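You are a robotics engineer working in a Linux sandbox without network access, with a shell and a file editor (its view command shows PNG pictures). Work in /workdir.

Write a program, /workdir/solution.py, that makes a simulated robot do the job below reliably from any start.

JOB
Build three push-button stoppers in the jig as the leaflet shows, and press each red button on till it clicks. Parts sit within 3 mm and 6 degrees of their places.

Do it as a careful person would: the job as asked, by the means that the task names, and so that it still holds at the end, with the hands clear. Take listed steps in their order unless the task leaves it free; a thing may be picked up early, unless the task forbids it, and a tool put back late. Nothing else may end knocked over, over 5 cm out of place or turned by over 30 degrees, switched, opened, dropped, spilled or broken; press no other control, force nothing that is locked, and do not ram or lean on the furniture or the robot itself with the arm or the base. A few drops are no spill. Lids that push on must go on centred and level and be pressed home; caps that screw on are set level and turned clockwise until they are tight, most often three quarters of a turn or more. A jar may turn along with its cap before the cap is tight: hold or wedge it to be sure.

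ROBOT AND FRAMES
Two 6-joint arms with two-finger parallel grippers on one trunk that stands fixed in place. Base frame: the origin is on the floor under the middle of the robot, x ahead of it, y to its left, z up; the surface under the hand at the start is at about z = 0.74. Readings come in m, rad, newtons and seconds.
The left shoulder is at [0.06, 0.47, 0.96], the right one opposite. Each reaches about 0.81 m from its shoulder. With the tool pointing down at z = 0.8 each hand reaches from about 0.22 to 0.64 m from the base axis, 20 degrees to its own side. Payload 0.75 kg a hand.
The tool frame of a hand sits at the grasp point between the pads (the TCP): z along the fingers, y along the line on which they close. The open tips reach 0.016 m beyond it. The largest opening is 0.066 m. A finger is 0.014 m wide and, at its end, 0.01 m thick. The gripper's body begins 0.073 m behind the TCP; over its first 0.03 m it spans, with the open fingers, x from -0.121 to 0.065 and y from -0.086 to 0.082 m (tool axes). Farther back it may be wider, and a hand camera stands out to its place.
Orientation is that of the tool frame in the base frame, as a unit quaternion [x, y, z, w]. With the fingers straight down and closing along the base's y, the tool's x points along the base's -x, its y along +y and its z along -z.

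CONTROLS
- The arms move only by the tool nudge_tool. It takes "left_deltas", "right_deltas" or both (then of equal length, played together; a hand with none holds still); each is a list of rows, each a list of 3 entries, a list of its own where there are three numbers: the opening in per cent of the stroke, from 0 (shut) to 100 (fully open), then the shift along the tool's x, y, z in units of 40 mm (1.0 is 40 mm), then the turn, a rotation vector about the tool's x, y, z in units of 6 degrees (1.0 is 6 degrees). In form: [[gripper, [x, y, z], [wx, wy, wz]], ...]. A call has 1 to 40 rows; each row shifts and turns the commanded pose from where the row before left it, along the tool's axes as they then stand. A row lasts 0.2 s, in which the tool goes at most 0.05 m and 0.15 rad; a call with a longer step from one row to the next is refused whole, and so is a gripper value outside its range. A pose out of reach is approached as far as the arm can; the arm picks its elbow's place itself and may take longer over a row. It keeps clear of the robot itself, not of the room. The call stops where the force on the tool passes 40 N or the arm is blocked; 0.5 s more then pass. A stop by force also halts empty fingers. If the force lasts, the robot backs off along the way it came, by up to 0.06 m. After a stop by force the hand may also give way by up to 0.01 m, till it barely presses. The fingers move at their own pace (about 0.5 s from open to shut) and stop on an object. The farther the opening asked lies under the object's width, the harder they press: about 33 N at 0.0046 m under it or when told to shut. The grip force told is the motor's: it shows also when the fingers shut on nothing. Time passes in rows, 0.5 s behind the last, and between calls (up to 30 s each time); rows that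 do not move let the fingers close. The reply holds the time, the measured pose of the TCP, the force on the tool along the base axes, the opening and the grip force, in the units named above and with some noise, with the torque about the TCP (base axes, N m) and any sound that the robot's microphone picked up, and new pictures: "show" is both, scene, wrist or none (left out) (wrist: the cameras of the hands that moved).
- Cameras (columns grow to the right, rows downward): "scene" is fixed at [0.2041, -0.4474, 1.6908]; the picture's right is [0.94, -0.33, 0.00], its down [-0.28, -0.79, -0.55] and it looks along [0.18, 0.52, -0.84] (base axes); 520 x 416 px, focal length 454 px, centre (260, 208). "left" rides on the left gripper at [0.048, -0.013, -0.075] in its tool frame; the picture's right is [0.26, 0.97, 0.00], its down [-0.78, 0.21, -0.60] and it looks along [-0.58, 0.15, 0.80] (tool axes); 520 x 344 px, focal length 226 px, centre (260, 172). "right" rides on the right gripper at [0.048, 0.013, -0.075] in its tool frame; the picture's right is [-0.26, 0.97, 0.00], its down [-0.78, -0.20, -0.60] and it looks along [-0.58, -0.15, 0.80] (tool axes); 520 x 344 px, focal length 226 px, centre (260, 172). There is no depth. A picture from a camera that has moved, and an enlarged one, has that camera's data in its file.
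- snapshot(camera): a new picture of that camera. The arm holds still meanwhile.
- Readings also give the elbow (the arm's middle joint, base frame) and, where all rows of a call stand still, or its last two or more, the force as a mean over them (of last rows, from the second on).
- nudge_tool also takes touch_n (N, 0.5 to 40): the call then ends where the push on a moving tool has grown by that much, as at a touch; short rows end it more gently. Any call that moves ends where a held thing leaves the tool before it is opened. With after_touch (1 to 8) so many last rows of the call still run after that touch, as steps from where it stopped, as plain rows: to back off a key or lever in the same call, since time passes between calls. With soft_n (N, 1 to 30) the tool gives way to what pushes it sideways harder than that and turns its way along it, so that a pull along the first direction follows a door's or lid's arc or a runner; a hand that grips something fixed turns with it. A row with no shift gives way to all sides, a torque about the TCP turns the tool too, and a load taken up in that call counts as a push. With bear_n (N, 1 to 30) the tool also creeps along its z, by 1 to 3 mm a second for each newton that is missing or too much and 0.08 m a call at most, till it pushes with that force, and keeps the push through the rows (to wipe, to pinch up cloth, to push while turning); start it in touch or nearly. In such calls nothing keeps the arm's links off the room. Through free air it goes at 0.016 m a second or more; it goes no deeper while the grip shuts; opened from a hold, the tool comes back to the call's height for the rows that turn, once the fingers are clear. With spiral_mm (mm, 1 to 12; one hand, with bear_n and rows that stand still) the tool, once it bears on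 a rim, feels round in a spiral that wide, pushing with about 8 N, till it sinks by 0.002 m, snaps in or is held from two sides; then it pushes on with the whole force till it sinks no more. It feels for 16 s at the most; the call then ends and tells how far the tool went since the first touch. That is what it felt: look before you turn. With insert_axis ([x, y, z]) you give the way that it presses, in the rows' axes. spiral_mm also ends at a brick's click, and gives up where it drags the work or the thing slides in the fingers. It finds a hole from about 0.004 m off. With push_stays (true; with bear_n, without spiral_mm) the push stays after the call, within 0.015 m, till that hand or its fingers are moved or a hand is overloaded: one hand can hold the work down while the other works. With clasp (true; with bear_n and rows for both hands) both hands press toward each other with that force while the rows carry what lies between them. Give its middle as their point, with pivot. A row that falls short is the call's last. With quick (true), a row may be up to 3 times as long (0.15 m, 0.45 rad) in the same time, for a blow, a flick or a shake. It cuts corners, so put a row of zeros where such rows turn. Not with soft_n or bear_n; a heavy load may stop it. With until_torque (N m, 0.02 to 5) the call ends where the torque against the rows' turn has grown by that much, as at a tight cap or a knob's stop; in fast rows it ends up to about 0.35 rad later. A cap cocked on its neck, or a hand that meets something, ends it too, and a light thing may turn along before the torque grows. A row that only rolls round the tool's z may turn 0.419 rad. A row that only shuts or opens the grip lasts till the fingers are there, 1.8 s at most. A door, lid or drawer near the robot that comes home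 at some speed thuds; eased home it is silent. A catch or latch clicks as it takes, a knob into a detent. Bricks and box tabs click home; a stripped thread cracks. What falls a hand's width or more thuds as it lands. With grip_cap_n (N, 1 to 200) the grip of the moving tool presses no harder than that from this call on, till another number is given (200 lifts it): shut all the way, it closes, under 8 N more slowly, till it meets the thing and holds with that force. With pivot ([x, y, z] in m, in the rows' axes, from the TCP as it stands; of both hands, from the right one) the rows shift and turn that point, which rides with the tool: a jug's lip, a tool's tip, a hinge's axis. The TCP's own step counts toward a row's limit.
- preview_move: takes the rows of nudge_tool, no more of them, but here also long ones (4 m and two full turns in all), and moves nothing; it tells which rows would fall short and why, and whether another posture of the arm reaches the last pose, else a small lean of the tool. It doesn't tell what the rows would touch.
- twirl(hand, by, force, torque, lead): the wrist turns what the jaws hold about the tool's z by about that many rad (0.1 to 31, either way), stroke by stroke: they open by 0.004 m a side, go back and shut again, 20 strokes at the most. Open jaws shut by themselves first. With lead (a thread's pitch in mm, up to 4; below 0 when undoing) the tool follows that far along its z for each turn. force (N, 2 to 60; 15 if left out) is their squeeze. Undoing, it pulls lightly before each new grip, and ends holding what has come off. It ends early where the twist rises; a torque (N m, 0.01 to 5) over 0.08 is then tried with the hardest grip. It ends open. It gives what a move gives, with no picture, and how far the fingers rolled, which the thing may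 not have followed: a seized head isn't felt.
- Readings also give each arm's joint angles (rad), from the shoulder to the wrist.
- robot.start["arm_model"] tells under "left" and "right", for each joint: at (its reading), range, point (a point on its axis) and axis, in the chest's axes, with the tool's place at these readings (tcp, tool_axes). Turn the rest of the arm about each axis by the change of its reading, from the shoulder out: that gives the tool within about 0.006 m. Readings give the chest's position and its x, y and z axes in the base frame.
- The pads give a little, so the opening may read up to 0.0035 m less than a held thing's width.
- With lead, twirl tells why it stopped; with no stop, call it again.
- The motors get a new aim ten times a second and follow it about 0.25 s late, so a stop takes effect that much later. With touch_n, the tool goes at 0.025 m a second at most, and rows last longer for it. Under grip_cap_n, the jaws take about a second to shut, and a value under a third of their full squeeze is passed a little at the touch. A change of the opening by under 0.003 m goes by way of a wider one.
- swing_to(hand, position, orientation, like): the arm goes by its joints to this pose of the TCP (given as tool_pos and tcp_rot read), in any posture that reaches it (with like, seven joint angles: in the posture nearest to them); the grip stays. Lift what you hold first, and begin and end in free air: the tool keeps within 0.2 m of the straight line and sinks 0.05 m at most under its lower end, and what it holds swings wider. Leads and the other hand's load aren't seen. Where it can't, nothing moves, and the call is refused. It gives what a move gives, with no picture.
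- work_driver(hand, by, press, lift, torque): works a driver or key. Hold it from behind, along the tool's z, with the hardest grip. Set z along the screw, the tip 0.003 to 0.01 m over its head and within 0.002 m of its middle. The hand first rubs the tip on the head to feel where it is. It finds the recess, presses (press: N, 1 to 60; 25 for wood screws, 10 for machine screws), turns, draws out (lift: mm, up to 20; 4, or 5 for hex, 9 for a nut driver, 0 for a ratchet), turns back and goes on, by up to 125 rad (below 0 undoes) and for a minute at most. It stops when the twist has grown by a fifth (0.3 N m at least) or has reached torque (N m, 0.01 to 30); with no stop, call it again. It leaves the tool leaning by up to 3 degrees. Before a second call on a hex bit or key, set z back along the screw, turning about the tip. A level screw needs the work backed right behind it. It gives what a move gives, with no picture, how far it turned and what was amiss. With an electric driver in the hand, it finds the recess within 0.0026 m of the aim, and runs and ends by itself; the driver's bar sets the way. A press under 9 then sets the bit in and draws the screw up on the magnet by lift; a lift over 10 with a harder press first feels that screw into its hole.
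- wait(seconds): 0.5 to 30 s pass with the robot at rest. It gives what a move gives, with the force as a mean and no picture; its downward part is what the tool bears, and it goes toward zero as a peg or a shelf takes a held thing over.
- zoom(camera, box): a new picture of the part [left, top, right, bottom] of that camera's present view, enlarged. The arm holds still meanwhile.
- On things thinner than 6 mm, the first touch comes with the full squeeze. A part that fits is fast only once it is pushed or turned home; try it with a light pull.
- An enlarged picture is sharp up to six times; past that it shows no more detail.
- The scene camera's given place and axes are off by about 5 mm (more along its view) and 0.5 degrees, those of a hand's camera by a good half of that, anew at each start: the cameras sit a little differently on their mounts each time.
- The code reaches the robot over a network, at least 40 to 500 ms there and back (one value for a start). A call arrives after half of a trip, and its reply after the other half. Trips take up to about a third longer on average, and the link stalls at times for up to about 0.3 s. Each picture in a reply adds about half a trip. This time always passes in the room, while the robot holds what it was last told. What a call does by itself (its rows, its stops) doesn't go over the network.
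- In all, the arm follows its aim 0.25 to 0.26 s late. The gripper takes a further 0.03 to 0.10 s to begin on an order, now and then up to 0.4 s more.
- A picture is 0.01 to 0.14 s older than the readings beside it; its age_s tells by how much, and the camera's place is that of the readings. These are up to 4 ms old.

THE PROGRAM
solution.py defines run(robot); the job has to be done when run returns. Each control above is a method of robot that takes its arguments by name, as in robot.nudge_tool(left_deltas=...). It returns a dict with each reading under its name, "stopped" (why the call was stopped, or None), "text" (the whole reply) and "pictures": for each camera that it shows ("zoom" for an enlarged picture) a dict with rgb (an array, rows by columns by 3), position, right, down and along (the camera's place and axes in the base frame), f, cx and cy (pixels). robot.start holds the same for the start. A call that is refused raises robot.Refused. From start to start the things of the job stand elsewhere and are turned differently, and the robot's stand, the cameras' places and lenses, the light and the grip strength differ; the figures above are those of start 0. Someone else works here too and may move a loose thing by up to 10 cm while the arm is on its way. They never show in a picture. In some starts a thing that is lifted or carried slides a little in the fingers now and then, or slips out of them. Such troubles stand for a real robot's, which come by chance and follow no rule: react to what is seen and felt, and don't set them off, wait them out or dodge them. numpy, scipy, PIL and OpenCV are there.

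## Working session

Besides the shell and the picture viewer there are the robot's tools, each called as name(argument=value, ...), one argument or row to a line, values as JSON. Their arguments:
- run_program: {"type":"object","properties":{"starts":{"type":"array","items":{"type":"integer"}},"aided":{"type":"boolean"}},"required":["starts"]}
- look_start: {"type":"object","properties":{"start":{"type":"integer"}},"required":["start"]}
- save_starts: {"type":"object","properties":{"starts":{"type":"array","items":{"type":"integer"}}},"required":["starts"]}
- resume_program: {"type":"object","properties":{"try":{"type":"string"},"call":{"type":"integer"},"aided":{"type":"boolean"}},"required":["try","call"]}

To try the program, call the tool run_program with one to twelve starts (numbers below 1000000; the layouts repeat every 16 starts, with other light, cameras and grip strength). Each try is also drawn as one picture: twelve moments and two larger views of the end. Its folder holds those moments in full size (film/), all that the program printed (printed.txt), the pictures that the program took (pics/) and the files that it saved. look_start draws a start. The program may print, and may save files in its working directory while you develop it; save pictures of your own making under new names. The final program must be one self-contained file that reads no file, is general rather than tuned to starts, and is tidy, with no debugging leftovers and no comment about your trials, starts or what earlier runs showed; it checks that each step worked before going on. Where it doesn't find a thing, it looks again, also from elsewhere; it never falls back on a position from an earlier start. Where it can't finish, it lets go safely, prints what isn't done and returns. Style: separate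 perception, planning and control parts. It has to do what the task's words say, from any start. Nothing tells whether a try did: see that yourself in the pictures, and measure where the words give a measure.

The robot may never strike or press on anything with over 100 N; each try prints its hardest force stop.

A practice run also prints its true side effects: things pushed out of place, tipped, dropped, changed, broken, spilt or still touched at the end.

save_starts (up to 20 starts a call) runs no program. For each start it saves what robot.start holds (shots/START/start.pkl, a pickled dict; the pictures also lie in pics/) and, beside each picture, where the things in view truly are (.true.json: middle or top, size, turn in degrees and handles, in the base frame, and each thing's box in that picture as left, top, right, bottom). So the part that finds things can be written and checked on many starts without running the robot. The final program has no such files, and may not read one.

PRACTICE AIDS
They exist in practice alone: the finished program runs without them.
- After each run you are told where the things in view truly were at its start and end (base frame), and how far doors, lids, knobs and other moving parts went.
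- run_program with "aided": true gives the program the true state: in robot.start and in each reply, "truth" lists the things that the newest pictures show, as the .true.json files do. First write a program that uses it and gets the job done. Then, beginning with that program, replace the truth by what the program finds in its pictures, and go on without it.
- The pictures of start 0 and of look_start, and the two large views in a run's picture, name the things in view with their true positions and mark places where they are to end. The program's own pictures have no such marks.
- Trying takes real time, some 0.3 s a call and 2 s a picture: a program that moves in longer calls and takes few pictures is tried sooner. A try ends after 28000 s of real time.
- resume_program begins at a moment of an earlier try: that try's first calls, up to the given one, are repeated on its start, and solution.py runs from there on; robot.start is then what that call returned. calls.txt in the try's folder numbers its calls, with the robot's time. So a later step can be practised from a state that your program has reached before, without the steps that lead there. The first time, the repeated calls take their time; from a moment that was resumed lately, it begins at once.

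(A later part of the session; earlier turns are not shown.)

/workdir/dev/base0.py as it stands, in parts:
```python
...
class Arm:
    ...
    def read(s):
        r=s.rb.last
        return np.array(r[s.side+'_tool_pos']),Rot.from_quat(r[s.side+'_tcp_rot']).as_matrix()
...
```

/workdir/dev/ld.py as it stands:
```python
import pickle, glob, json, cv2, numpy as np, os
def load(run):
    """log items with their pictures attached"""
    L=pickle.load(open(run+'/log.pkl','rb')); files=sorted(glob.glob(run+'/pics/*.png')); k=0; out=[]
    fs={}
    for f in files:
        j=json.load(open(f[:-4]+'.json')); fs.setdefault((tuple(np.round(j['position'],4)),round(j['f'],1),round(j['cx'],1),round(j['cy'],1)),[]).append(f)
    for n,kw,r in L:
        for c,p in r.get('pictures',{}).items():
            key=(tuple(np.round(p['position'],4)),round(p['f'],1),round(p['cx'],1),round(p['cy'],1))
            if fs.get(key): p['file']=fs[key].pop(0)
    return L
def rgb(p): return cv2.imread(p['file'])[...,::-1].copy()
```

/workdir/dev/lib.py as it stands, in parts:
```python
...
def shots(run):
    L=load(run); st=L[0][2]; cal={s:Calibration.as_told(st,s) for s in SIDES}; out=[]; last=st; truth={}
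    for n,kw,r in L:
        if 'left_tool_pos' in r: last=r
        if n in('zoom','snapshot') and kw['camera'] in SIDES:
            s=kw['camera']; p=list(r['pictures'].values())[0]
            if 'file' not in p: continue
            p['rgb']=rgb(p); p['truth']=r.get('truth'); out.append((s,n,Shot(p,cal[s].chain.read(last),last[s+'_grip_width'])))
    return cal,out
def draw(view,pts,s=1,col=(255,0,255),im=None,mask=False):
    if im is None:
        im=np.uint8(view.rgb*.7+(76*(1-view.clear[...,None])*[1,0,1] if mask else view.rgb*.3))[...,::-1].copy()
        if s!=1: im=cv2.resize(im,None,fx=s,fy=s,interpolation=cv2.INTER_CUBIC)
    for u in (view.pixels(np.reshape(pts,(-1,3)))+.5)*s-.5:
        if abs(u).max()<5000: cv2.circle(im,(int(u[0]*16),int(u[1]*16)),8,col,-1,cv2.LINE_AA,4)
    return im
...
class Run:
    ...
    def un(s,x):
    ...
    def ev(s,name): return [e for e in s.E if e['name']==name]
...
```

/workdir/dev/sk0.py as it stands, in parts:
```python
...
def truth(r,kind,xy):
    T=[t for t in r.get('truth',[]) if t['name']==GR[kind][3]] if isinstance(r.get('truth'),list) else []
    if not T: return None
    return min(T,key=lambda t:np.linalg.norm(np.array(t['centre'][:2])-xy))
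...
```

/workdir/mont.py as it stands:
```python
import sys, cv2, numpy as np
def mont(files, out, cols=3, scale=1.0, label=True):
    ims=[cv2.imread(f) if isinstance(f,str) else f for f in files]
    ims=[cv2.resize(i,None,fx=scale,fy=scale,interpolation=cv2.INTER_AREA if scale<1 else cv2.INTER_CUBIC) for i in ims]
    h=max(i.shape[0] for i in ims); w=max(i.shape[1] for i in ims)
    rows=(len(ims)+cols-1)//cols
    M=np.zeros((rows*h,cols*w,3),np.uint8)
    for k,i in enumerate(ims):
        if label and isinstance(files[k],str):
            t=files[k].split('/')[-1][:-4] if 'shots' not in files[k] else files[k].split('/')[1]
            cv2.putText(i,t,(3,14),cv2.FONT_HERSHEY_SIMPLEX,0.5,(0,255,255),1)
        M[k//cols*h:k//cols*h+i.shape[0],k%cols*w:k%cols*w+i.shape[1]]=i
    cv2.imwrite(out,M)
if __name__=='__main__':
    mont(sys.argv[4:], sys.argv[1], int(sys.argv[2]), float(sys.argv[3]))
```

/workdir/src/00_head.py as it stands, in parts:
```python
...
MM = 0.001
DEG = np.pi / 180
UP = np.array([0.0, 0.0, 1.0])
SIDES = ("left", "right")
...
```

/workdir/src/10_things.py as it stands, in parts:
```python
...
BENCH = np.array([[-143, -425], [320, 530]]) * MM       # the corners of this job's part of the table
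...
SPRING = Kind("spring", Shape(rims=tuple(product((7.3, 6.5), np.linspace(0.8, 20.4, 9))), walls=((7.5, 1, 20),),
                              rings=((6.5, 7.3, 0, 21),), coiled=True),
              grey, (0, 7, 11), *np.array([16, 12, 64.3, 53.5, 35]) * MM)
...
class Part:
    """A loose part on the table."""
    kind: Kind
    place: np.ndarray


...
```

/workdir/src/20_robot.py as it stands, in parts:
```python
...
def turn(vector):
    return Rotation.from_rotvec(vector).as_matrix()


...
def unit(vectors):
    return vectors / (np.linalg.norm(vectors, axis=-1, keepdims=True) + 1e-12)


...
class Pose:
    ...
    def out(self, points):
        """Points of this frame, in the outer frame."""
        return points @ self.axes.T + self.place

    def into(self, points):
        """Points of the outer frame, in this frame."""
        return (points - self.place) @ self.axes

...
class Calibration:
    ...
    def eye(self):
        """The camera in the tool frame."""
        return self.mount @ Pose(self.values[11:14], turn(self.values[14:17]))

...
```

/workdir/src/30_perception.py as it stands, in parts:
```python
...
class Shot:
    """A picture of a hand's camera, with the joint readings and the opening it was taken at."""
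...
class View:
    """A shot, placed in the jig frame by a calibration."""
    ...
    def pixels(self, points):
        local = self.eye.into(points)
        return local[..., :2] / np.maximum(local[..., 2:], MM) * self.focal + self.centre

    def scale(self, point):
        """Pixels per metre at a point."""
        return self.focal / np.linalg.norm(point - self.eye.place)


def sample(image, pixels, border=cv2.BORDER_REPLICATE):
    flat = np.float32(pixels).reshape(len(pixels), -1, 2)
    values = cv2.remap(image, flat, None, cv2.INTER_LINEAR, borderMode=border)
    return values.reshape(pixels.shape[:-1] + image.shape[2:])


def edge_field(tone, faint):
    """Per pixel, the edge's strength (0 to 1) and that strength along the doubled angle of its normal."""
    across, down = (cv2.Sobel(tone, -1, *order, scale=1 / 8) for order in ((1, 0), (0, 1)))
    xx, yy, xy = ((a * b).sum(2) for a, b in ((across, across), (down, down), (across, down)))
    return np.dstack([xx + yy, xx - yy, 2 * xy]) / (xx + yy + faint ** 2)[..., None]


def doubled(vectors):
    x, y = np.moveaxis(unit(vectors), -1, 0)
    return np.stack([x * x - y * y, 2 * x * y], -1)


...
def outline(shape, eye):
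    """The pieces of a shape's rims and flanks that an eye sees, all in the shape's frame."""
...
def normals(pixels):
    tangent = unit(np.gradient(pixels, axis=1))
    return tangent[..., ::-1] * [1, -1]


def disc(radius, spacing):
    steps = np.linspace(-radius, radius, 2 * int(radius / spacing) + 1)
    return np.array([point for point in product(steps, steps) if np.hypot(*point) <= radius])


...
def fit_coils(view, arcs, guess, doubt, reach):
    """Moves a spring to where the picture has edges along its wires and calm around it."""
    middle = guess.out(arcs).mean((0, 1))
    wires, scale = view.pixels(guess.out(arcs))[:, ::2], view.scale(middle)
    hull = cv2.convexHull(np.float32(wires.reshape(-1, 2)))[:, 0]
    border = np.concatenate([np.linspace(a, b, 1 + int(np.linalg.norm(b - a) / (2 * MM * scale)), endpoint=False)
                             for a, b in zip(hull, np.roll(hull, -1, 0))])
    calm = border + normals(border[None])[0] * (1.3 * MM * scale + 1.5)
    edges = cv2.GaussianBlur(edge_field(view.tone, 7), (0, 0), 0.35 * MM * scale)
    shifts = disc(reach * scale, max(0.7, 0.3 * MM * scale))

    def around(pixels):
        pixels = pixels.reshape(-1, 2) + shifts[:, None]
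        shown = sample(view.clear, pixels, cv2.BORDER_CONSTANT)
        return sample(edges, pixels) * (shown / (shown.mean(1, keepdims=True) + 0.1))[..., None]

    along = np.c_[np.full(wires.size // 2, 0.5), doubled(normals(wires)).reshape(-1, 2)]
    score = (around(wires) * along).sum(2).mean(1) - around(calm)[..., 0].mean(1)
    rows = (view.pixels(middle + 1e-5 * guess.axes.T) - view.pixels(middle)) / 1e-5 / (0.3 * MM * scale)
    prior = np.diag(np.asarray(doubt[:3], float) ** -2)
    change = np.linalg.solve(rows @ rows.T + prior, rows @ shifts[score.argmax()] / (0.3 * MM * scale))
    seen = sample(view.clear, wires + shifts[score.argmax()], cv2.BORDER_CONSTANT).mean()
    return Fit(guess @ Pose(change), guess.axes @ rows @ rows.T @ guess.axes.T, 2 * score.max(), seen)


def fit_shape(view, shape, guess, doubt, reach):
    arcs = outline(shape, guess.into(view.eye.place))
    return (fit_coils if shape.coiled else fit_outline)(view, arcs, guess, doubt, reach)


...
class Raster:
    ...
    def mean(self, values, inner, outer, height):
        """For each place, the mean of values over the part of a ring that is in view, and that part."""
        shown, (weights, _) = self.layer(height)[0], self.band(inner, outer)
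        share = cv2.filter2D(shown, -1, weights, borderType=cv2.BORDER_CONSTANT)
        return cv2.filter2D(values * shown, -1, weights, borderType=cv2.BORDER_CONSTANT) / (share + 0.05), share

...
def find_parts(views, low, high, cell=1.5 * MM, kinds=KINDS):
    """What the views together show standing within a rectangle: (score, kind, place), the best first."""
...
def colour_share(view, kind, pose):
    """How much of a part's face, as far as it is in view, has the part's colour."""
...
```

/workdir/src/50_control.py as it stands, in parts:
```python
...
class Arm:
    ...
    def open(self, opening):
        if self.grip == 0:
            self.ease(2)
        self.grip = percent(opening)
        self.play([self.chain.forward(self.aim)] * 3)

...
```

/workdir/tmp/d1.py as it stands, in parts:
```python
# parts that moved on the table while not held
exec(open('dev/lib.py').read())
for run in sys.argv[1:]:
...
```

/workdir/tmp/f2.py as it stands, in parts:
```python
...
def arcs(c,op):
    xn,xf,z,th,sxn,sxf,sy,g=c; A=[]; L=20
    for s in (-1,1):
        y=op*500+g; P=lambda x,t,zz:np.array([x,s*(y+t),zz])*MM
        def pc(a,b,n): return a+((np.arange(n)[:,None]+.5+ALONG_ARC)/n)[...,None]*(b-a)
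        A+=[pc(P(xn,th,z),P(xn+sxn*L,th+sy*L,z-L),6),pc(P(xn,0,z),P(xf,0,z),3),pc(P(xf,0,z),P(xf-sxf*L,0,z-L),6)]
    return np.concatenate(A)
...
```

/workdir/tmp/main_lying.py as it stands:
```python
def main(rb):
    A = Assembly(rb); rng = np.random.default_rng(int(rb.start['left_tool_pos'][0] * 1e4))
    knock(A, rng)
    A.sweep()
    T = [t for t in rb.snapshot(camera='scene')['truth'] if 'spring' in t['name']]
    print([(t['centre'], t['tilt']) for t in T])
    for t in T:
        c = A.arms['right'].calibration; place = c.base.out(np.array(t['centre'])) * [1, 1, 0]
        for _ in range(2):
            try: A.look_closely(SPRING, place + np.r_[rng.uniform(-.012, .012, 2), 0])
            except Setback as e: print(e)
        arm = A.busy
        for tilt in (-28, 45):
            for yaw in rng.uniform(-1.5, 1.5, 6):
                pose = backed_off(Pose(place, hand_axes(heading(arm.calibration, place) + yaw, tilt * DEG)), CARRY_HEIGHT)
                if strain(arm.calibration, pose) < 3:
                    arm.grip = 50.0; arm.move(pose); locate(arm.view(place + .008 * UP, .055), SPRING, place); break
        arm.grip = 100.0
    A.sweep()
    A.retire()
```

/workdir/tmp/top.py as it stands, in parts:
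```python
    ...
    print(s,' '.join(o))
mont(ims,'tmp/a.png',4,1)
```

run_program(
  starts=[1,3,6,10,13,30],
  aided=true,
)

```text
start 1: the program ran to its end; ended at 489 s after 198 calls; force stops 0; side effects: none; picture: runs/033_start1/film.png
truly, at the start (base frame, m): stopper valve middle [0.479, 0.325, 0.765], turned 140.0 degrees; valve seal middle [0.503, 0.127, 0.746], turned 171.0 degrees; stopper body middle [0.311, 0.159, 0.76], turned -26.0 degrees; button spring middle [0.465, -0.046, 0.751], turned -4.0 degrees; stopper valve middle [0.499, 0.039, 0.765], turned -38.0 degrees; valve seal middle [0.421, 0.18, 0.746], turned -168.0 degrees; stopper body middle [0.499, -0.131, 0.76], turned 119.0 degrees; button spring middle [0.281, -0.117, 0.751], turned -113.0 degrees; stopper valve middle [0.574, 0.068, 0.765], turned 108.0 degrees; valve seal middle [0.332, 0.31, 0.746], turned -133.0 degrees; stopper body middle [0.528, -0.382, 0.76], turned -159.0 degrees; button spring middle [0.271, -0.347, 0.751], turned -24.0 degrees; push button middle [0.452, -0.289, 0.746], turned -95.0 degrees; push button middle [0.4, -0.426, 0.746], turned 117.0 degrees; push button middle [0.335, -0.307, 0.746], turned -124.0 degrees; blue handled key middle [0.54, 0.495, 0.779], turned 0.0 degrees
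truly, at the end (base frame, m): stopper valve middle [0.479, 0.325, 0.765], turned 140.0 degrees; valve seal middle [0.503, 0.127, 0.746], turned 171.0 degrees; stopper body middle [0.311, 0.159, 0.76], turned -26.0 degrees; stopper valve middle [0.499, 0.039, 0.765], turned -38.0 degrees; stopper body middle [0.499, -0.131, 0.76], turned 119.0 degrees; stopper valve middle [0.574, 0.068, 0.765], turned 108.0 degrees; valve seal middle [0.332, 0.31, 0.746], turned -133.0 degrees; stopper body middle [0.528, -0.382, 0.76], turned -159.0 degrees; button spring middle [0.299, -0.379, 0.747], turned -97.0 degrees; push button middle [0.452, -0.289, 0.746], turned -95.0 degrees; push button middle [0.4, -0.426, 0.746], turned 117.0 degrees; push button middle [0.335, -0.307, 0.746], turned -124.0 degrees; blue handled key middle [0.54, 0.495, 0.779], turned 0.0 degrees
[([0.465, -0.046, 0.751], 0), ([0.277, -0.047, 0.747], 90), ([0.299, -0.379, 0.747], 90)]
calls 199 real 589 cpu 50

start 3: the program ran to its end; ended at 558 s after 209 calls; force stops 0; side effects: none; picture: runs/033_start3/film.png
truly, at the start (base frame, m): stopper valve middle [0.268, 0.215, 0.765], turned 121.0 degrees; valve seal middle [0.328, 0.319, 0.746], turned 58.0 degrees; stopper body middle [0.5, 0.028, 0.76], turned 75.0 degrees; button spring middle [0.294, -0.188, 0.751], turned 165.0 degrees; stopper valve middle [0.613, 0.359, 0.765], turned 157.0 degrees; valve seal middle [0.491, 0.178, 0.746], turned 65.0 degrees; stopper body middle [0.442, -0.154, 0.76], turned -104.0 degrees; button spring middle [0.444, -0.236, 0.751], turned 160.0 degrees; stopper valve middle [0.336, 0.476, 0.765], turned 36.0 degrees; valve seal middle [0.413, 0.247, 0.746], turned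 101.0 degrees; stopper body middle [0.316, 0.123, 0.76], turned 111.0 degrees; button spring middle [0.261, -0.078, 0.751], turned 163.0 degrees; push button middle [0.569, -0.127, 0.746], turned -152.0 degrees; push button middle [0.299, 0.039, 0.746], turned 120.0 degrees; push button middle [0.367, -0.243, 0.746], turned 77.0 degrees
truly, at the end (base frame, m): stopper valve middle [0.268, 0.215, 0.765], turned 121.0 degrees; valve seal middle [0.328, 0.319, 0.746], turned 58.0 degrees; stopper body middle [0.5, 0.028, 0.76], turned 75.0 degrees; button spring middle [0.31, -0.206, 0.747], turned -159.0 degrees; stopper valve middle [0.613, 0.359, 0.765], turned 157.0 degrees; valve seal middle [0.491, 0.178, 0.746], turned 65.0 degrees; stopper body middle [0.442, -0.154, 0.76], turned -104.0 degrees; stopper valve middle [0.336, 0.476, 0.765], turned 36.0 degrees; valve seal middle [0.413, 0.247, 0.746], turned 101.0 degrees; stopper body middle [0.316, 0.123, 0.76], turned 111.0 degrees; push button middle [0.569, -0.127, 0.746], turned -152.0 degrees; push button middle [0.299, 0.039, 0.746], turned 120.0 degrees; push button middle [0.367, -0.243, 0.746], turned 77.0 degrees; ribbed pressure screw middle [0.325, 0.615, 0.753], turned -90.0 degrees; blue handled key middle [0.54, 0.595, 0.779], turned 0.0 degrees; screw base middle [0.37, 0.74, 0.758], turned -90.0 degrees
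[([0.31, -0.206, 0.747], 90), ([0.298, -0.134, 0.747], 90)]
calls 210 real 607 cpu 50

start 6: the program ran to its end; ended at 503 s after 199 calls; force stops 0; side effects: none; picture: runs/033_start6/film.png
truly, at the start (base frame, m): stopper valve middle [0.423, 0.26, 0.765], turned -169.0 degrees; valve seal middle [0.468, 0.187, 0.746], turned 84.0 degrees; stopper body middle [0.551, 0.039, 0.76], turned 84.0 degrees; button spring middle [0.617, -0.225, 0.751], turned 176.0 degrees; stopper valve middle [0.34, 0.158, 0.765], turned -149.0 degrees; valve seal middle [0.345, -0.026, 0.746], turned -59.0 degrees; stopper body middle [0.565, -0.055, 0.76], turned -130.0 degrees; button spring middle [0.562, -0.301, 0.751], turned 14.0 degrees; stopper valve middle [0.441, 0.346, 0.765], turned -70.0 degrees; valve seal middle [0.591, 0.138, 0.746], turned -45.0 degrees; stopper body middle [0.583, -0.16, 0.76], turned 7.0 degrees; button spring middle [0.468, -0.252, 0.751], turned -69.0 degrees; push button middle [0.502, -0.177, 0.746], turned 27.0 degrees; push button middle [0.41, -0.313, 0.746], turned 161.0 degrees; push button middle [0.376, -0.14, 0.746], turned 155.0 degrees
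truly, at the end (base frame, m): stopper valve middle [0.423, 0.26, 0.765], turned -169.0 degrees; valve seal middle [0.468, 0.187, 0.746], turned 84.0 degrees; stopper body middle [0.551, 0.039, 0.76], turned 84.0 degrees; button spring middle [0.617, -0.225, 0.751], turned 176.0 degrees; stopper valve middle [0.34, 0.158, 0.765], turned -149.0 degrees; valve seal middle [0.345, -0.026, 0.746], turned -59.0 degrees; stopper body middle [0.565, -0.055, 0.76], turned -130.0 degrees; button spring middle [0.571, -0.272, 0.747], turned -172.0 degrees; stopper valve middle [0.441, 0.346, 0.765], turned -70.0 degrees; valve seal middle [0.591, 0.138, 0.746], turned -45.0 degrees; stopper body middle [0.583, -0.16, 0.76], turned 7.0 degrees; button spring middle [0.471, -0.258, 0.747], turned -155.0 degrees; push button middle [0.502, -0.177, 0.746], turned 27.0 degrees; push button middle [0.41, -0.313, 0.746], turned 161.0 degrees; push button middle [0.376, -0.14, 0.746], turned 155.0 degrees; blue handled key middle [0.59, 0.545, 0.779], turned 0.0 degrees
[([0.617, -0.225, 0.751], 0), ([0.571, -0.272, 0.747], 90), ([0.471, -0.258, 0.747], 90)]
calls 200 real 588 cpu 53

start 10: the program ran to its end; ended at 526 s after 201 calls; force stops 0; side effects: none; picture: runs/033_start10/film.png
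truly, at the start (base frame, m): stopper valve middle [0.341, 0.061, 0.765], turned -159.0 degrees; valve seal middle [0.529, 0.181, 0.746], turned 81.0 degrees; stopper body middle [0.568, 0.055, 0.76], turned 98.0 degrees; button spring middle [0.487, -0.272, 0.751], turned -69.0 degrees; stopper valve middle [0.444, 0.187, 0.765], turned -99.0 degrees; valve seal middle [0.343, -0.019, 0.746], turned 165.0 degrees; stopper body middle [0.633, 0.203, 0.76], turned 48.0 degrees; button spring middle [0.333, -0.181, 0.751], turned 178.0 degrees; stopper valve middle [0.486, 0.368, 0.765], turned -110.0 degrees; valve seal middle [0.344, 0.212, 0.746], turned -91.0 degrees; stopper body middle [0.535, -0.172, 0.76], turned 64.0 degrees; button spring middle [0.62, -0.133, 0.751], turned -136.0 degrees; push button middle [0.562, -0.09, 0.746], turned 85.0 degrees; push button middle [0.458, -0.364, 0.746], turned 7.0 degrees; push button middle [0.414, -0.205, 0.746], turned 35.0 degrees
truly, at the end (base frame, m): stopper valve middle [0.341, 0.061, 0.765], turned -159.0 degrees; valve seal middle [0.529, 0.181, 0.746], turned 81.0 degrees; stopper body middle [0.568, 0.055, 0.76], turned 98.0 degrees; button spring middle [0.461, -0.308, 0.747], turned -79.0 degrees; stopper valve middle [0.444, 0.187, 0.765], turned -99.0 degrees; valve seal middle [0.343, -0.019, 0.746], turned 165.0 degrees; stopper body middle [0.633, 0.203, 0.76], turned 48.0 degrees; button spring middle [0.338, -0.193, 0.747], turned 19.0 degrees; stopper valve middle [0.486, 0.368, 0.765], turned -110.0 degrees; valve seal middle [0.344, 0.212, 0.746], turned -91.0 degrees; stopper body middle [0.535, -0.172, 0.76], turned 64.0 degrees; button spring middle [0.62, -0.133, 0.751], turned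 -136.0 degrees; push button middle [0.562, -0.09, 0.746], turned 85.0 degrees; push button middle [0.458, -0.364, 0.746], turned 7.0 degrees; push button middle [0.414, -0.205, 0.746], turned 35.0 degrees; ribbed pressure screw middle [0.375, 0.565, 0.753], turned -90.0 degrees
[([0.461, -0.308, 0.747], 90), ([0.338, -0.193, 0.747], 90), ([0.62, -0.133, 0.751], 0)]
calls 202 real 614 cpu 51

start 13: the program ran to its end; ended at 563 s after 220 calls; force stops 0; side effects: none; picture: runs/033_start13/film.png
truly, at the start (base frame, m): stopper valve middle [0.421, 0.362, 0.765], turned -53.0 degrees; valve seal middle [0.402, 0.286, 0.746], turned 0.0 degrees; stopper body middle [0.51, 0.058, 0.76], turned -33.0 degrees; button spring middle [0.459, -0.169, 0.751], turned -173.0 degrees; stopper valve middle [0.351, 0.195, 0.765], turned 163.0 degrees; valve seal middle [0.293, 0.107, 0.746], turned 140.0 degrees; stopper body middle [0.336, -0.286, 0.76], turned 59.0 degrees; button spring middle [0.509, -0.185, 0.751], turned 51.0 degrees; stopper valve middle [0.279, 0.191, 0.765], turned -84.0 degrees; valve seal middle [0.483, -0.035, 0.746], turned -83.0 degrees; stopper body middle [0.297, -0.124, 0.76], turned 51.0 degrees; button spring middle [0.475, -0.305, 0.751], turned -43.0 degrees; push button middle [0.291, 0.028, 0.746], turned 119.0 degrees; push button middle [0.422, -0.258, 0.746], turned 6.0 degrees; push button middle [0.596, -0.32, 0.746], turned 1.0 degrees; leaflet middle [0.737, -0.043, 0.873], turned -100.0 degrees
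truly, at the end (base frame, m): stopper valve middle [0.421, 0.362, 0.765], turned -53.0 degrees; valve seal middle [0.402, 0.286, 0.746], turned 0.0 degrees; stopper body middle [0.51, 0.058, 0.76], turned -33.0 degrees; button spring middle [0.48, -0.138, 0.747], turned -148.0 degrees; stopper valve middle [0.351, 0.195, 0.765], turned 163.0 degrees; valve seal middle [0.293, 0.107, 0.746], turned 140.0 degrees; stopper body middle [0.336, -0.286, 0.76], turned 59.0 degrees; button spring middle [0.552, -0.233, 0.747], turned 31.0 degrees; stopper valve middle [0.279, 0.191, 0.765], turned -84.0 degrees; valve seal middle [0.483, -0.035, 0.746], turned -83.0 degrees; stopper body middle [0.297, -0.124, 0.76], turned 51.0 degrees; button spring middle [0.527, -0.331, 0.747], turned -34.0 degrees; push button middle [0.291, 0.028, 0.746], turned 119.0 degrees; push button middle [0.422, -0.258, 0.746], turned 6.0 degrees; push button middle [0.596, -0.32, 0.746], turned 1.0 degrees; ribbed pressure screw middle [0.325, 0.515, 0.753], turned -90.0 degrees
[([0.48, -0.138, 0.747], 90), ([0.552, -0.233, 0.747], 90), ([0.527, -0.331, 0.747], 90)]
calls 221 real 653 cpu 54

start 30: the program ran to its end; ended at 616 s after 237 calls; force stops 0; side effects: none; picture: runs/033_start30/film.png
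truly, at the start (base frame, m): stopper valve middle [0.274, 0.46, 0.765], turned 149.0 degrees; valve seal middle [0.54, 0.277, 0.746], turned 22.0 degrees; stopper body middle [0.314, 0.252, 0.76], turned -138.0 degrees; button spring middle [0.504, -0.087, 0.751], turned 104.0 degrees; stopper valve middle [0.314, 0.548, 0.765], turned 151.0 degrees; valve seal middle [0.493, 0.589, 0.746], turned -128.0 degrees; stopper body middle [0.478, 0.389, 0.76], turned -81.0 degrees; button spring middle [0.298, -0.147, 0.751], turned 60.0 degrees; stopper valve middle [0.541, 0.194, 0.765], turned -137.0 degrees; valve seal middle [0.44, 0.479, 0.746], turned -115.0 degrees; stopper body middle [0.633, 0.341, 0.76], turned 168.0 degrees; button spring middle [0.359, -0.107, 0.751], turned 1.0 degrees; push button middle [0.324, -0.046, 0.746], turned -29.0 degrees; push button middle [0.53, 0.032, 0.746], turned 64.0 degrees; push button middle [0.265, 0.118, 0.746], turned 158.0 degrees; ribbed pressure screw middle [0.325, 0.715, 0.753], turned -90.0 degrees
truly, at the end (base frame, m): stopper valve middle [0.274, 0.46, 0.765], turned 149.0 degrees; valve seal middle [0.54, 0.277, 0.746], turned 22.0 degrees; stopper body middle [0.314, 0.252, 0.76], turned -138.0 degrees; button spring middle [0.516, -0.065, 0.747], turned -110.0 degrees; stopper valve middle [0.314, 0.548, 0.765], turned 151.0 degrees; valve seal middle [0.493, 0.589, 0.746], turned -128.0 degrees; stopper body middle [0.478, 0.389, 0.76], turned -81.0 degrees; button spring middle [0.33, -0.15, 0.747], turned 77.0 degrees; stopper valve middle [0.541, 0.194, 0.765], turned -137.0 degrees; valve seal middle [0.44, 0.479, 0.746], turned -115.0 degrees; stopper body middle [0.633, 0.341, 0.76],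 turned 168.0 degrees; button spring middle [0.373, -0.128, 0.747], turned -111.0 degrees; push button middle [0.324, -0.046, 0.746], turned -29.0 degrees; push button middle [0.53, 0.032, 0.746], turned 64.0 degrees; push button middle [0.265, 0.118, 0.746], turned 158.0 degrees; ribbed pressure screw middle [0.325, 0.715, 0.753], turned -90.0 degrees
[([0.516, -0.065, 0.747], 90), ([0.33, -0.15, 0.747], 90), ([0.373, -0.128, 0.747], 90)]
calls 238 real 666 cpu 61
```

```bash
cd /workdir && cat > tmp/y1.py <<'EOF'
exec(open('dev/lib.py').read())
def dataset(run):
    R=Run(run); R.truth(0,SPRING)
    cal={s:[replace(R.cal[s],values=e['args'][0][4]) for e in R.ev('move') if e['args'][0][1]==s][-1] for s in SIDES}
    last=None; snaps=[]; T={}
    c0=[i for i,(n,kw,r) in enumerate(R.L) if kw.get('camera')=='scene'][0]
    for i,(n,kw,r) in enumerate(R.L):
        if 'left_tool_pos' in r: last=r
        if i>=c0:
            for t in r.get('truth') or []:
                if 'spring' in t['name']: T[tuple(np.round(t['centre'],2))]=(np.array(t['centre'])-R.J,t['tilt'],t['size'])
        if n=='snapshot' and kw['camera'] in SIDES:
            s=kw['camera']; p=dict(next(iter(r['pictures'].values()))); snaps.append((i,s,p,cal[s].chain.read(last),last[s+'_grip_width']))
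    def view(x): x[2]['rgb']=rgb(x[2]); return View(Shot(x[2],x[3],x[4]),cal[x[1]])
    return R,c0,[view(x) for x in [x for x in snaps if x[0]<c0][-14:]],[view(x) for x in snaps if x[0]>c0],list(T.values())
if __name__=='__main__' and sys.argv[0].endswith('y1.py'):
  ims=[]
  for run in sorted(glob.glob('runs/033_start*')):
    R,c0,V1,V2,T=dataset(run)
    for V in (V1,V2):
        F=find_parts(V,*BENCH,kinds=[SPRING])
        print(run[-7:],[(t[1],[(i,round(float(s),2)) for i,(s,k,p) in enumerate(F) if np.linalg.norm((p-t[0])[:2])<.025]) for t in T],[round(float(s),2) for s,k,p in F[:9]])
    for t in T:
        if t[1]>45:
            v=max(V1,key=lambda v:unit(v.eye.place-t[0])[2]*sample(v.clear,v.pixels(t[0])[None,None],cv2.BORDER_CONSTANT)[0,0]); u=v.pixels(t[0])
            ims.append(cv2.resize(cv2.getRectSubPix(np.uint8(v.rgb[...,::-1]),(50,50),tuple(map(float,u))),(200,200),interpolation=cv2.INTER_CUBIC))
  ims+=[ims[0]*0]*(-len(ims)%8)
  cv2.imwrite('tmp/a.png',np.vstack([np.hstack(ims[i:i+8]) for i in range(0,len(ims),8)]))
EOF
python3 tmp/y1.py
```

```text
_start1 [(0, [(2, 0.4)]), (90, [(1, 0.42)]), (90, [(0, 0.43)])] [0.43, 0.42, 0.4, 0.34, 0.34, 0.28, 0.26, 0.24, 0.24]
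_start1 [(0, [(2, 0.37)]), (90, [(1, 0.41)]), (90, [(0, 0.42)])] [0.42, 0.41, 0.37, 0.33, 0.33, 0.27, 0.27, 0.26, 0.24]
start10 [(90, [(0, 0.52)]), (90, [(1, 0.41)]), (0, [(3, 0.31)])] [0.52, 0.41, 0.33, 0.31, 0.27, 0.26, 0.24, 0.24, 0.24]
start10 [(90, [(0, 0.5)]), (90, [(1, 0.38)]), (0, [(2, 0.36)])] [0.5, 0.38, 0.36, 0.31, 0.27, 0.27, 0.25, 0.24, 0.23]
start13 [(90, [(2, 0.39)]), (90, [(1, 0.49)]), (90, [(0, 0.5)])] [0.5, 0.49, 0.39, 0.33, 0.32, 0.27, 0.26, 0.26, 0.24]
start13 [(90, [(2, 0.36)]), (90, [(1, 0.49)]), (90, [(0, 0.5)])] [0.5, 0.49, 0.36, 0.32, 0.3, 0.29, 0.29, 0.27, 0.26]
_start3 [(90, [(3, 0.36)]), (90, [(2, 0.39)]), (90, [(0, 0.46), (1, 0.43)])] [0.46, 0.43, 0.39, 0.36, 0.32, 0.31, 0.28, 0.27, 0.25]
_start3 [(90, [(3, 0.4), (7, 0.29)]), (90, [(2, 0.41)]), (90, [(0, 0.45), (1, 0.42)])] [0.45, 0.42, 0.41, 0.4, 0.33, 0.31, 0.31, 0.29, 0.29]
start30 [(90, [(3, 0.4), (6, 0.29)]), (90, [(1, 0.45), (5, 0.34)]), (90, [(0, 0.48), (2, 0.44)])] [0.48, 0.45, 0.44, 0.4, 0.36, 0.34, 0.29, 0.28, 0.27]
start30 [(90, [(2, 0.43)]), (90, [(1, 0.44), (3, 0.33)]), (90, [(0, 0.48)])] [0.48, 0.44, 0.43, 0.33, 0.32, 0.29, 0.28, 0.28, 0.27]
_start6 [(0, [(2, 0.46)]), (90, [(3, 0.41), (4, 0.39)]), (90, [(0, 0.53), (1, 0.51)])] [0.53, 0.51, 0.46, 0.41, 0.39, 0.36, 0.34, 0.34, 0.27]
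_start6 [(0, [(3, 0.41)]), (90, [(0, 0.48)]), (90, [(1, 0.46), (2, 0.43)])] [0.48, 0.46, 0.43, 0.41, 0.34, 0.34, 0.32, 0.3, 0.27]
```

View /workdir/tmp/a.png

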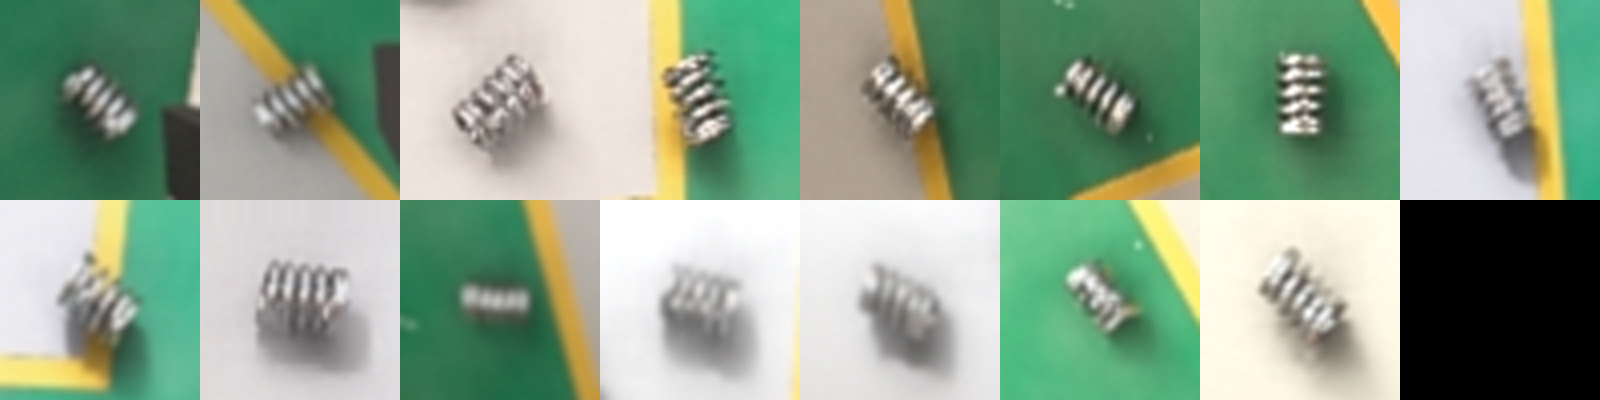

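```bash
cd /workdir && python3 - <<'EOF'
def sub(f,a,b):
    s=open(f).read(); assert s.count(a)==1,(f,a,s.count(a)); open(f,'w').write(s.replace(a,b))
sub('src/30_perception.py',"shifts = disc(reach * scale, max(0.7, 0.3 * MM * scale))","shifts = disc(reach * scale, max(0.7, max(0.3 * MM, reach / 20) * scale))")
sub('src/10_things.py','''    """A loose part on the table."""
    kind: Kind
    place: np.ndarray
''','''    """A loose part: the place on the table under its middle and, if it has fallen over, where its top points."""
    kind: Kind
    place: np.ndarray
    fallen: float = None

    @property
    def pose(self):
        """The frame of its shape."""
        if self.fallen is None:
            return Pose(self.place)
        shape, axes = self.kind.shape, turn(self.fallen * UP) @ turn([0, 90 * DEG, 0])
        return Pose(self.place + shape.radius * UP - shape.height / 2 * axes[:, 2], axes)
''')
EOF
cat > tmp/y2.py <<'EOF'
exec(open('dev/lib.py').read())
def refit(view,part,reach):
    doubt=[reach,reach,.1*MM] if part.fallen is None else [.1*MM,reach,reach]
    f=fit_shape(view,part.kind.shape,part.pose,doubt+[.005]*3,reach)
    return f.support*(f.seen>.6),replace(part,place=part.place+f.pose.place-part.pose.place)
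def both(view,near):
    up=refit(view,refit(view,Part(SPRING,near),30*MM)[1],3*MM)
    ly=max((refit(view,Part(SPRING,near,h*DEG),30*MM) for h in range(0,180,20)),key=lambda x:x[0])[1]
    ly=max((refit(view,replace(ly,fallen=ly.fallen+h*DEG),3*MM) for h in range(-15,16,5)),key=lambda x:x[0])
    return up,ly
rows=[];ims=[]
for run in sys.argv[1:]:
    R=Run(run); LC=[(e['call'],e['end']) for e in R.ev('look_closely')]
    for e in R.ev('locate'):
        if e['args'][1][1]!='spring': continue
        a=R.un(e['args']); v=a[0]; c=v.shot.picture['call']; R.truth(c,SPRING)
        T=[(np.array(t['centre'])-R.J,t['tilt']) for t in R.L[c][2].get('truth') or [] if 'spring' in t['name']]
        t=min(T,key=lambda t:np.linalg.norm(t[0]-a[2])) if T else (np.ones(3),0)
        state='none' if np.linalg.norm((t[0]-a[2])[:2])>.035 else 'lying' if t[1]>45 else 'up'
        t0=time.time(); up,ly=both(v,a[2]); el=np.degrees(np.arcsin(unit(v.eye.place-a[2])[2]))
        close=any(x<=c<=y for x,y in LC)
        best=up if state=='up' else ly
        rows.append((state,close,el,up[0],ly[0],np.linalg.norm((best[1].place-t[0])[:2])*1e3,time.time()-t0))
        if state=='lying':
            im=draw(v,ly[1].pose.out(outline(SPRING.shape,ly[1].pose.into(v.eye.place))[:,2]),col=(0,255,0)); u=v.pixels(t[0]); ims.append(cv2.getRectSubPix(im,(150,150),tuple(map(float,u))))
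for st in('up','lying','none'):
    for close in(True,False):
        r=np.array([x[2:] for x in rows if x[0]==st and x[1]==close])
        if not len(r): continue
        print(st,'close' if close else 'pick',len(r),'up',np.percentile(r[:,1],[0,10,50,100]),'ly',np.percentile(r[:,2],[0,10,50,100]),'up-ly',np.percentile(r[:,1]-r[:,2],[0,10,50,90,100]),'err',np.percentile(r[:,3],[50,90,100]),'t',r[:,4].mean().round(1))
        if st!='none': print('   wrong/near (el,up,ly):',[tuple(x[:3].round(2).tolist()) for x in r if (x[1]-x[2])*(1 if st=='up' else -1)<.08])
ims=ims[:60]; ims+=[ims[0]*0]*(-len(ims)%10)
cv2.imwrite('tmp/a.png',np.vstack([np.hstack(ims[i:i+10]) for i in range(0,len(ims),10)]))
EOF
python3 tmp/y2.py runs/033_start* runs/032_start* runs/030_start*
```

```text
up close 123 up [0.   0.85 1.11 1.42] ly [0.36 0.43 0.59 0.98] up-ly [-0.47  0.31  0.47  0.65  0.77] err [ 1.05  2.14 53.85] t 1.1
   wrong/near (el,up,ly): [(67.75, 0.0, 0.47), (63.5, 0.05, 0.43)]
up pick 70 up [0.11 0.91 1.12 1.64] ly [0.13 0.43 0.6  1.14] up-ly [-0.02  0.29  0.51  0.71  1.35] err [ 1.31  3.42 31.6 ] t 1.0
   wrong/near (el,up,ly): [(35.82, 0.11, 0.13)]
lying close 30 up [0.24 0.26 0.33 0.42] ly [0.44 0.56 0.79 1.06] up-ly [-0.75 -0.73 -0.48 -0.23 -0.1 ] err [1.   2.98 4.2 ] t 1.1
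   wrong/near (el,up,ly): []
lying pick 26 up [-0.    0.08  0.33  0.91] ly [-0.    0.51  0.86  1.3 ] up-ly [-0.86 -0.74 -0.45 -0.1  -0.  ] err [ 1.18  3.23 47.23] t 1.0
   wrong/near (el,up,ly): [(30.96, -0.0, 0.0), (31.56, -0.0, -0.0), (76.77, 0.47, 0.5)]
none close 2 up [0.08 0.1  0.15 0.21] ly [0.27 0.3  0.44 0.6 ] up-ly [-0.52 -0.47 -0.29 -0.1  -0.05] err [ 74.51 128.08 141.48] t 1.1
```

View /workdir/tmp/a.png

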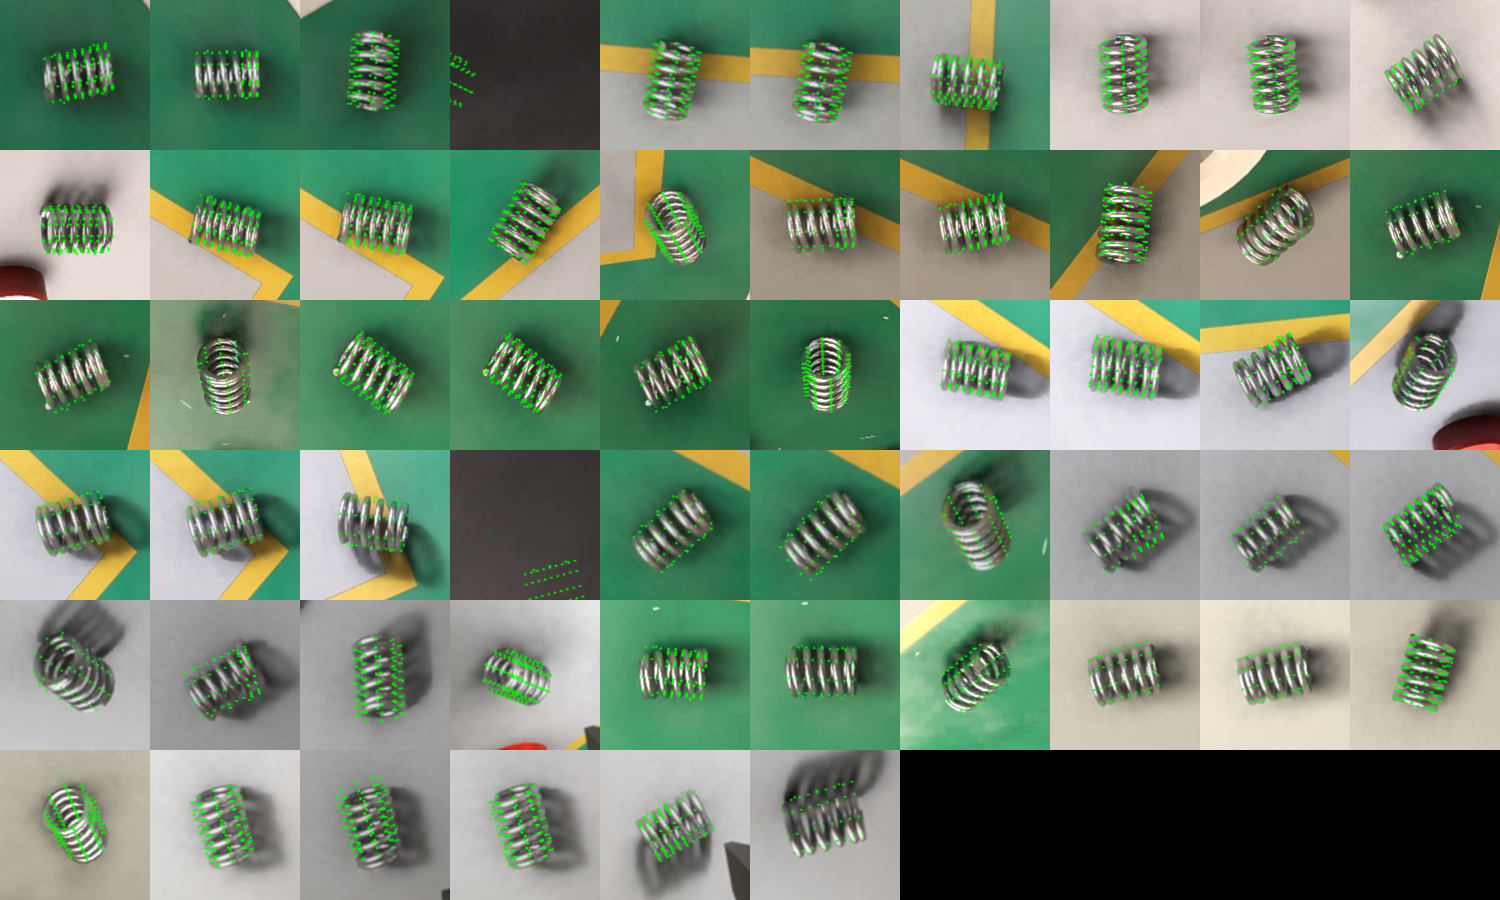

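```bash
cd /workdir && cat > tmp/y3.py <<'EOF'
src=open('tmp/y2.py').read(); exec(src[:src.index('rows=[]')])
out=[]
for run in sys.argv[1:]:
    R=Run(run)
    for e in R.ev('locate'):
        a=R.un(e['args']); v=a[0]; c=v.shot.picture['call']; R.truth(c,SPRING)
        T=[np.array(t['centre'])-R.J for t in R.L[c][2].get('truth') or [] if 'spring' in t['name']]
        near=a[2]+(0 if a[1] is not SPRING else np.array([.04,.04,0]))
        up,ly=both(v,near)
        for k,x in enumerate((up,ly)):
            if all(np.linalg.norm((t-x[1].place)[:2])>.025 for t in T):
                p=x[1].pose; im=draw(v,p.out(outline(SPRING.shape,p.into(v.eye.place))[:,2]),col=(0,255,0))
                out.append((k,x[0],cv2.getRectSubPix(im,(150,150),tuple(map(float,np.clip(v.pixels(x[1].place),0,[519,343])))),colour_share(v,SPRING,p)))
rows=[]
for k in (0,1):
    o=sorted([x for x in out if x[0]==k],key=lambda x:-x[1]); print(k,len(o),np.round([x[1] for x in o[:10]],2),np.round([x[3] for x in o[:10]],2),np.percentile([x[1] for x in o],[50,75,90])); rows.append(np.hstack([x[2] for x in o[:10]]))
cv2.imwrite('tmp/a.png',np.vstack(rows))
EOF
python3 tmp/y3.py runs/030_start* runs/033_start*
```

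```text
0 233 [0.63 0.6  0.59 0.58 0.58 0.57 0.56 0.56 0.55 0.55] [0.37 0.22 0.34 0.48 0.2  0.22 0.34 0.36 0.44 0.32] [0.1  0.24 0.42]
1 233 [0.66 0.6  0.6  0.57 0.55 0.54 0.54 0.54 0.54 0.53] [0.97 0.99 0.   0.99 0.99 0.99 0.   0.   0.   0.99] [0.24 0.37 0.47]
```

View /workdir/tmp/a.png

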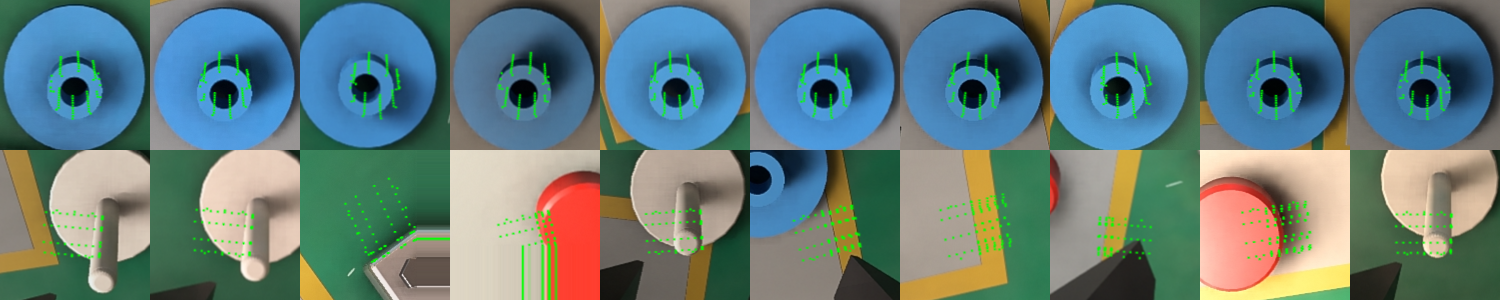

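```bash
cd /workdir && cat > tmp/y4.py <<'EOF'
src=open('tmp/y2.py').read(); exec(src[:src.index('rows=[]')])
def feats(view,part):
    pose=part.pose; arcs=outline(SPRING.shape,pose.into(view.eye.place)); scale=view.scale(part.place)
    wires=view.pixels(pose.out(arcs))[:,::2]; edges=cv2.GaussianBlur(edge_field(view.tone,7),(0,0),.35*MM*scale)
    e=sample(edges,wires); v=.5*e[...,0]+(e[...,1:]*doubled(normals(wires))).sum(-1); z=arcs[:,2,2]/.021
    sh=sample(view.clear,wires,cv2.BORDER_CONSTANT); v=(v*sh).mean(1); st=(e[...,0]*sh).mean(1)
    bands=[(z>=a)&(z<=b) for a,b in((0,.34),(.34,.66),(.66,1))]
    return [np.median(v),min(v[b].mean() for b in bands if b.any()),np.percentile(st,25),min(st[b].mean() for b in bands if b.any()),np.percentile(v,25)]
D={}
for run in sys.argv[1:]:
    R=Run(run)
    for e in R.ev('locate'):
        a=R.un(e['args']); v=a[0]; c=v.shot.picture['call']; R.truth(c,SPRING)
        T=[(np.array(t['centre'])-R.J,t['tilt']) for t in R.L[c][2].get('truth') or [] if 'spring' in t['name']]
        for near in [a[2]]+([a[2]+[.04,.04,0]] if a[1] is SPRING else []):
            for k,x in enumerate(both(v,near)):
                if x[0]<=0: continue
                d=[(np.linalg.norm((t-x[1].place)[:2]),tl) for t,tl in T] or [(1,0)]; d,tl=min(d)
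                lab='neg' if d>.025 else 'pos' if d<.006 and (tl>45)==k else 'other'
                D.setdefault((k,lab),[]).append([x[0]]+feats(v,x[1]))
pickle.dump(D,open('tmp/y4.pkl','wb'))
for k in sorted(D): print(k,len(D[k]),'\n',np.percentile(D[k],[0,2,10,50] if k[1]=='pos' else [50,90,98,100],axis=0).T.round(2).tolist())
EOF
python3 tmp/y4.py runs/030_start* runs/033_start*
```

```text
(0, 'neg') 168 
 [[0.17, 0.5, 0.58, 0.63], [0.03, 0.37, 0.48, 0.53], [0.18, 0.32, 0.41, 0.44], [0.02, 0.21, 0.3, 0.47], [0.2, 0.35, 0.39, 0.49], [0.0, 0.11, 0.21, 0.24]]
(0, 'other') 53 
 [[0.32, 0.54, 0.87, 0.91], [0.42, 0.55, 0.67, 0.67], [0.42, 0.5, 0.55, 0.56], [0.53, 0.64, 0.66, 0.69], [0.57, 0.68, 0.72, 0.73], [0.22, 0.3, 0.35, 0.37]]
(0, 'pos') 100 
 [[0.75, 0.82, 0.9, 1.11], [0.55, 0.65, 0.71, 0.84], [0.43, 0.45, 0.56, 0.69], [0.46, 0.52, 0.56, 0.64], [0.5, 0.53, 0.59, 0.68], [0.42, 0.45, 0.5, 0.63]]
(1, 'neg') 206 
 [[0.29, 0.48, 0.57, 0.66], [0.06, 0.3, 0.4, 0.52], [0.05, 0.22, 0.27, 0.4], [0.03, 0.17, 0.28, 0.4], [0.09, 0.27, 0.36, 0.47], [0.01, 0.06, 0.14, 0.23]]
(1, 'other') 103 
 [[0.61, 0.89, 1.07, 1.14], [0.43, 0.78, 0.87, 0.95], [0.4, 0.63, 0.71, 0.77], [0.55, 0.72, 0.74, 0.77], [0.53, 0.72, 0.8, 0.81], [0.16, 0.48, 0.57, 0.67]]
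(1, 'pos') 54 
 [[0.44, 0.5, 0.68, 0.85], [0.38, 0.49, 0.57, 0.75], [0.32, 0.37, 0.49, 0.63], [0.35, 0.36, 0.46, 0.62], [0.42, 0.47, 0.58, 0.66], [0.15, 0.21, 0.27, 0.44]]
```

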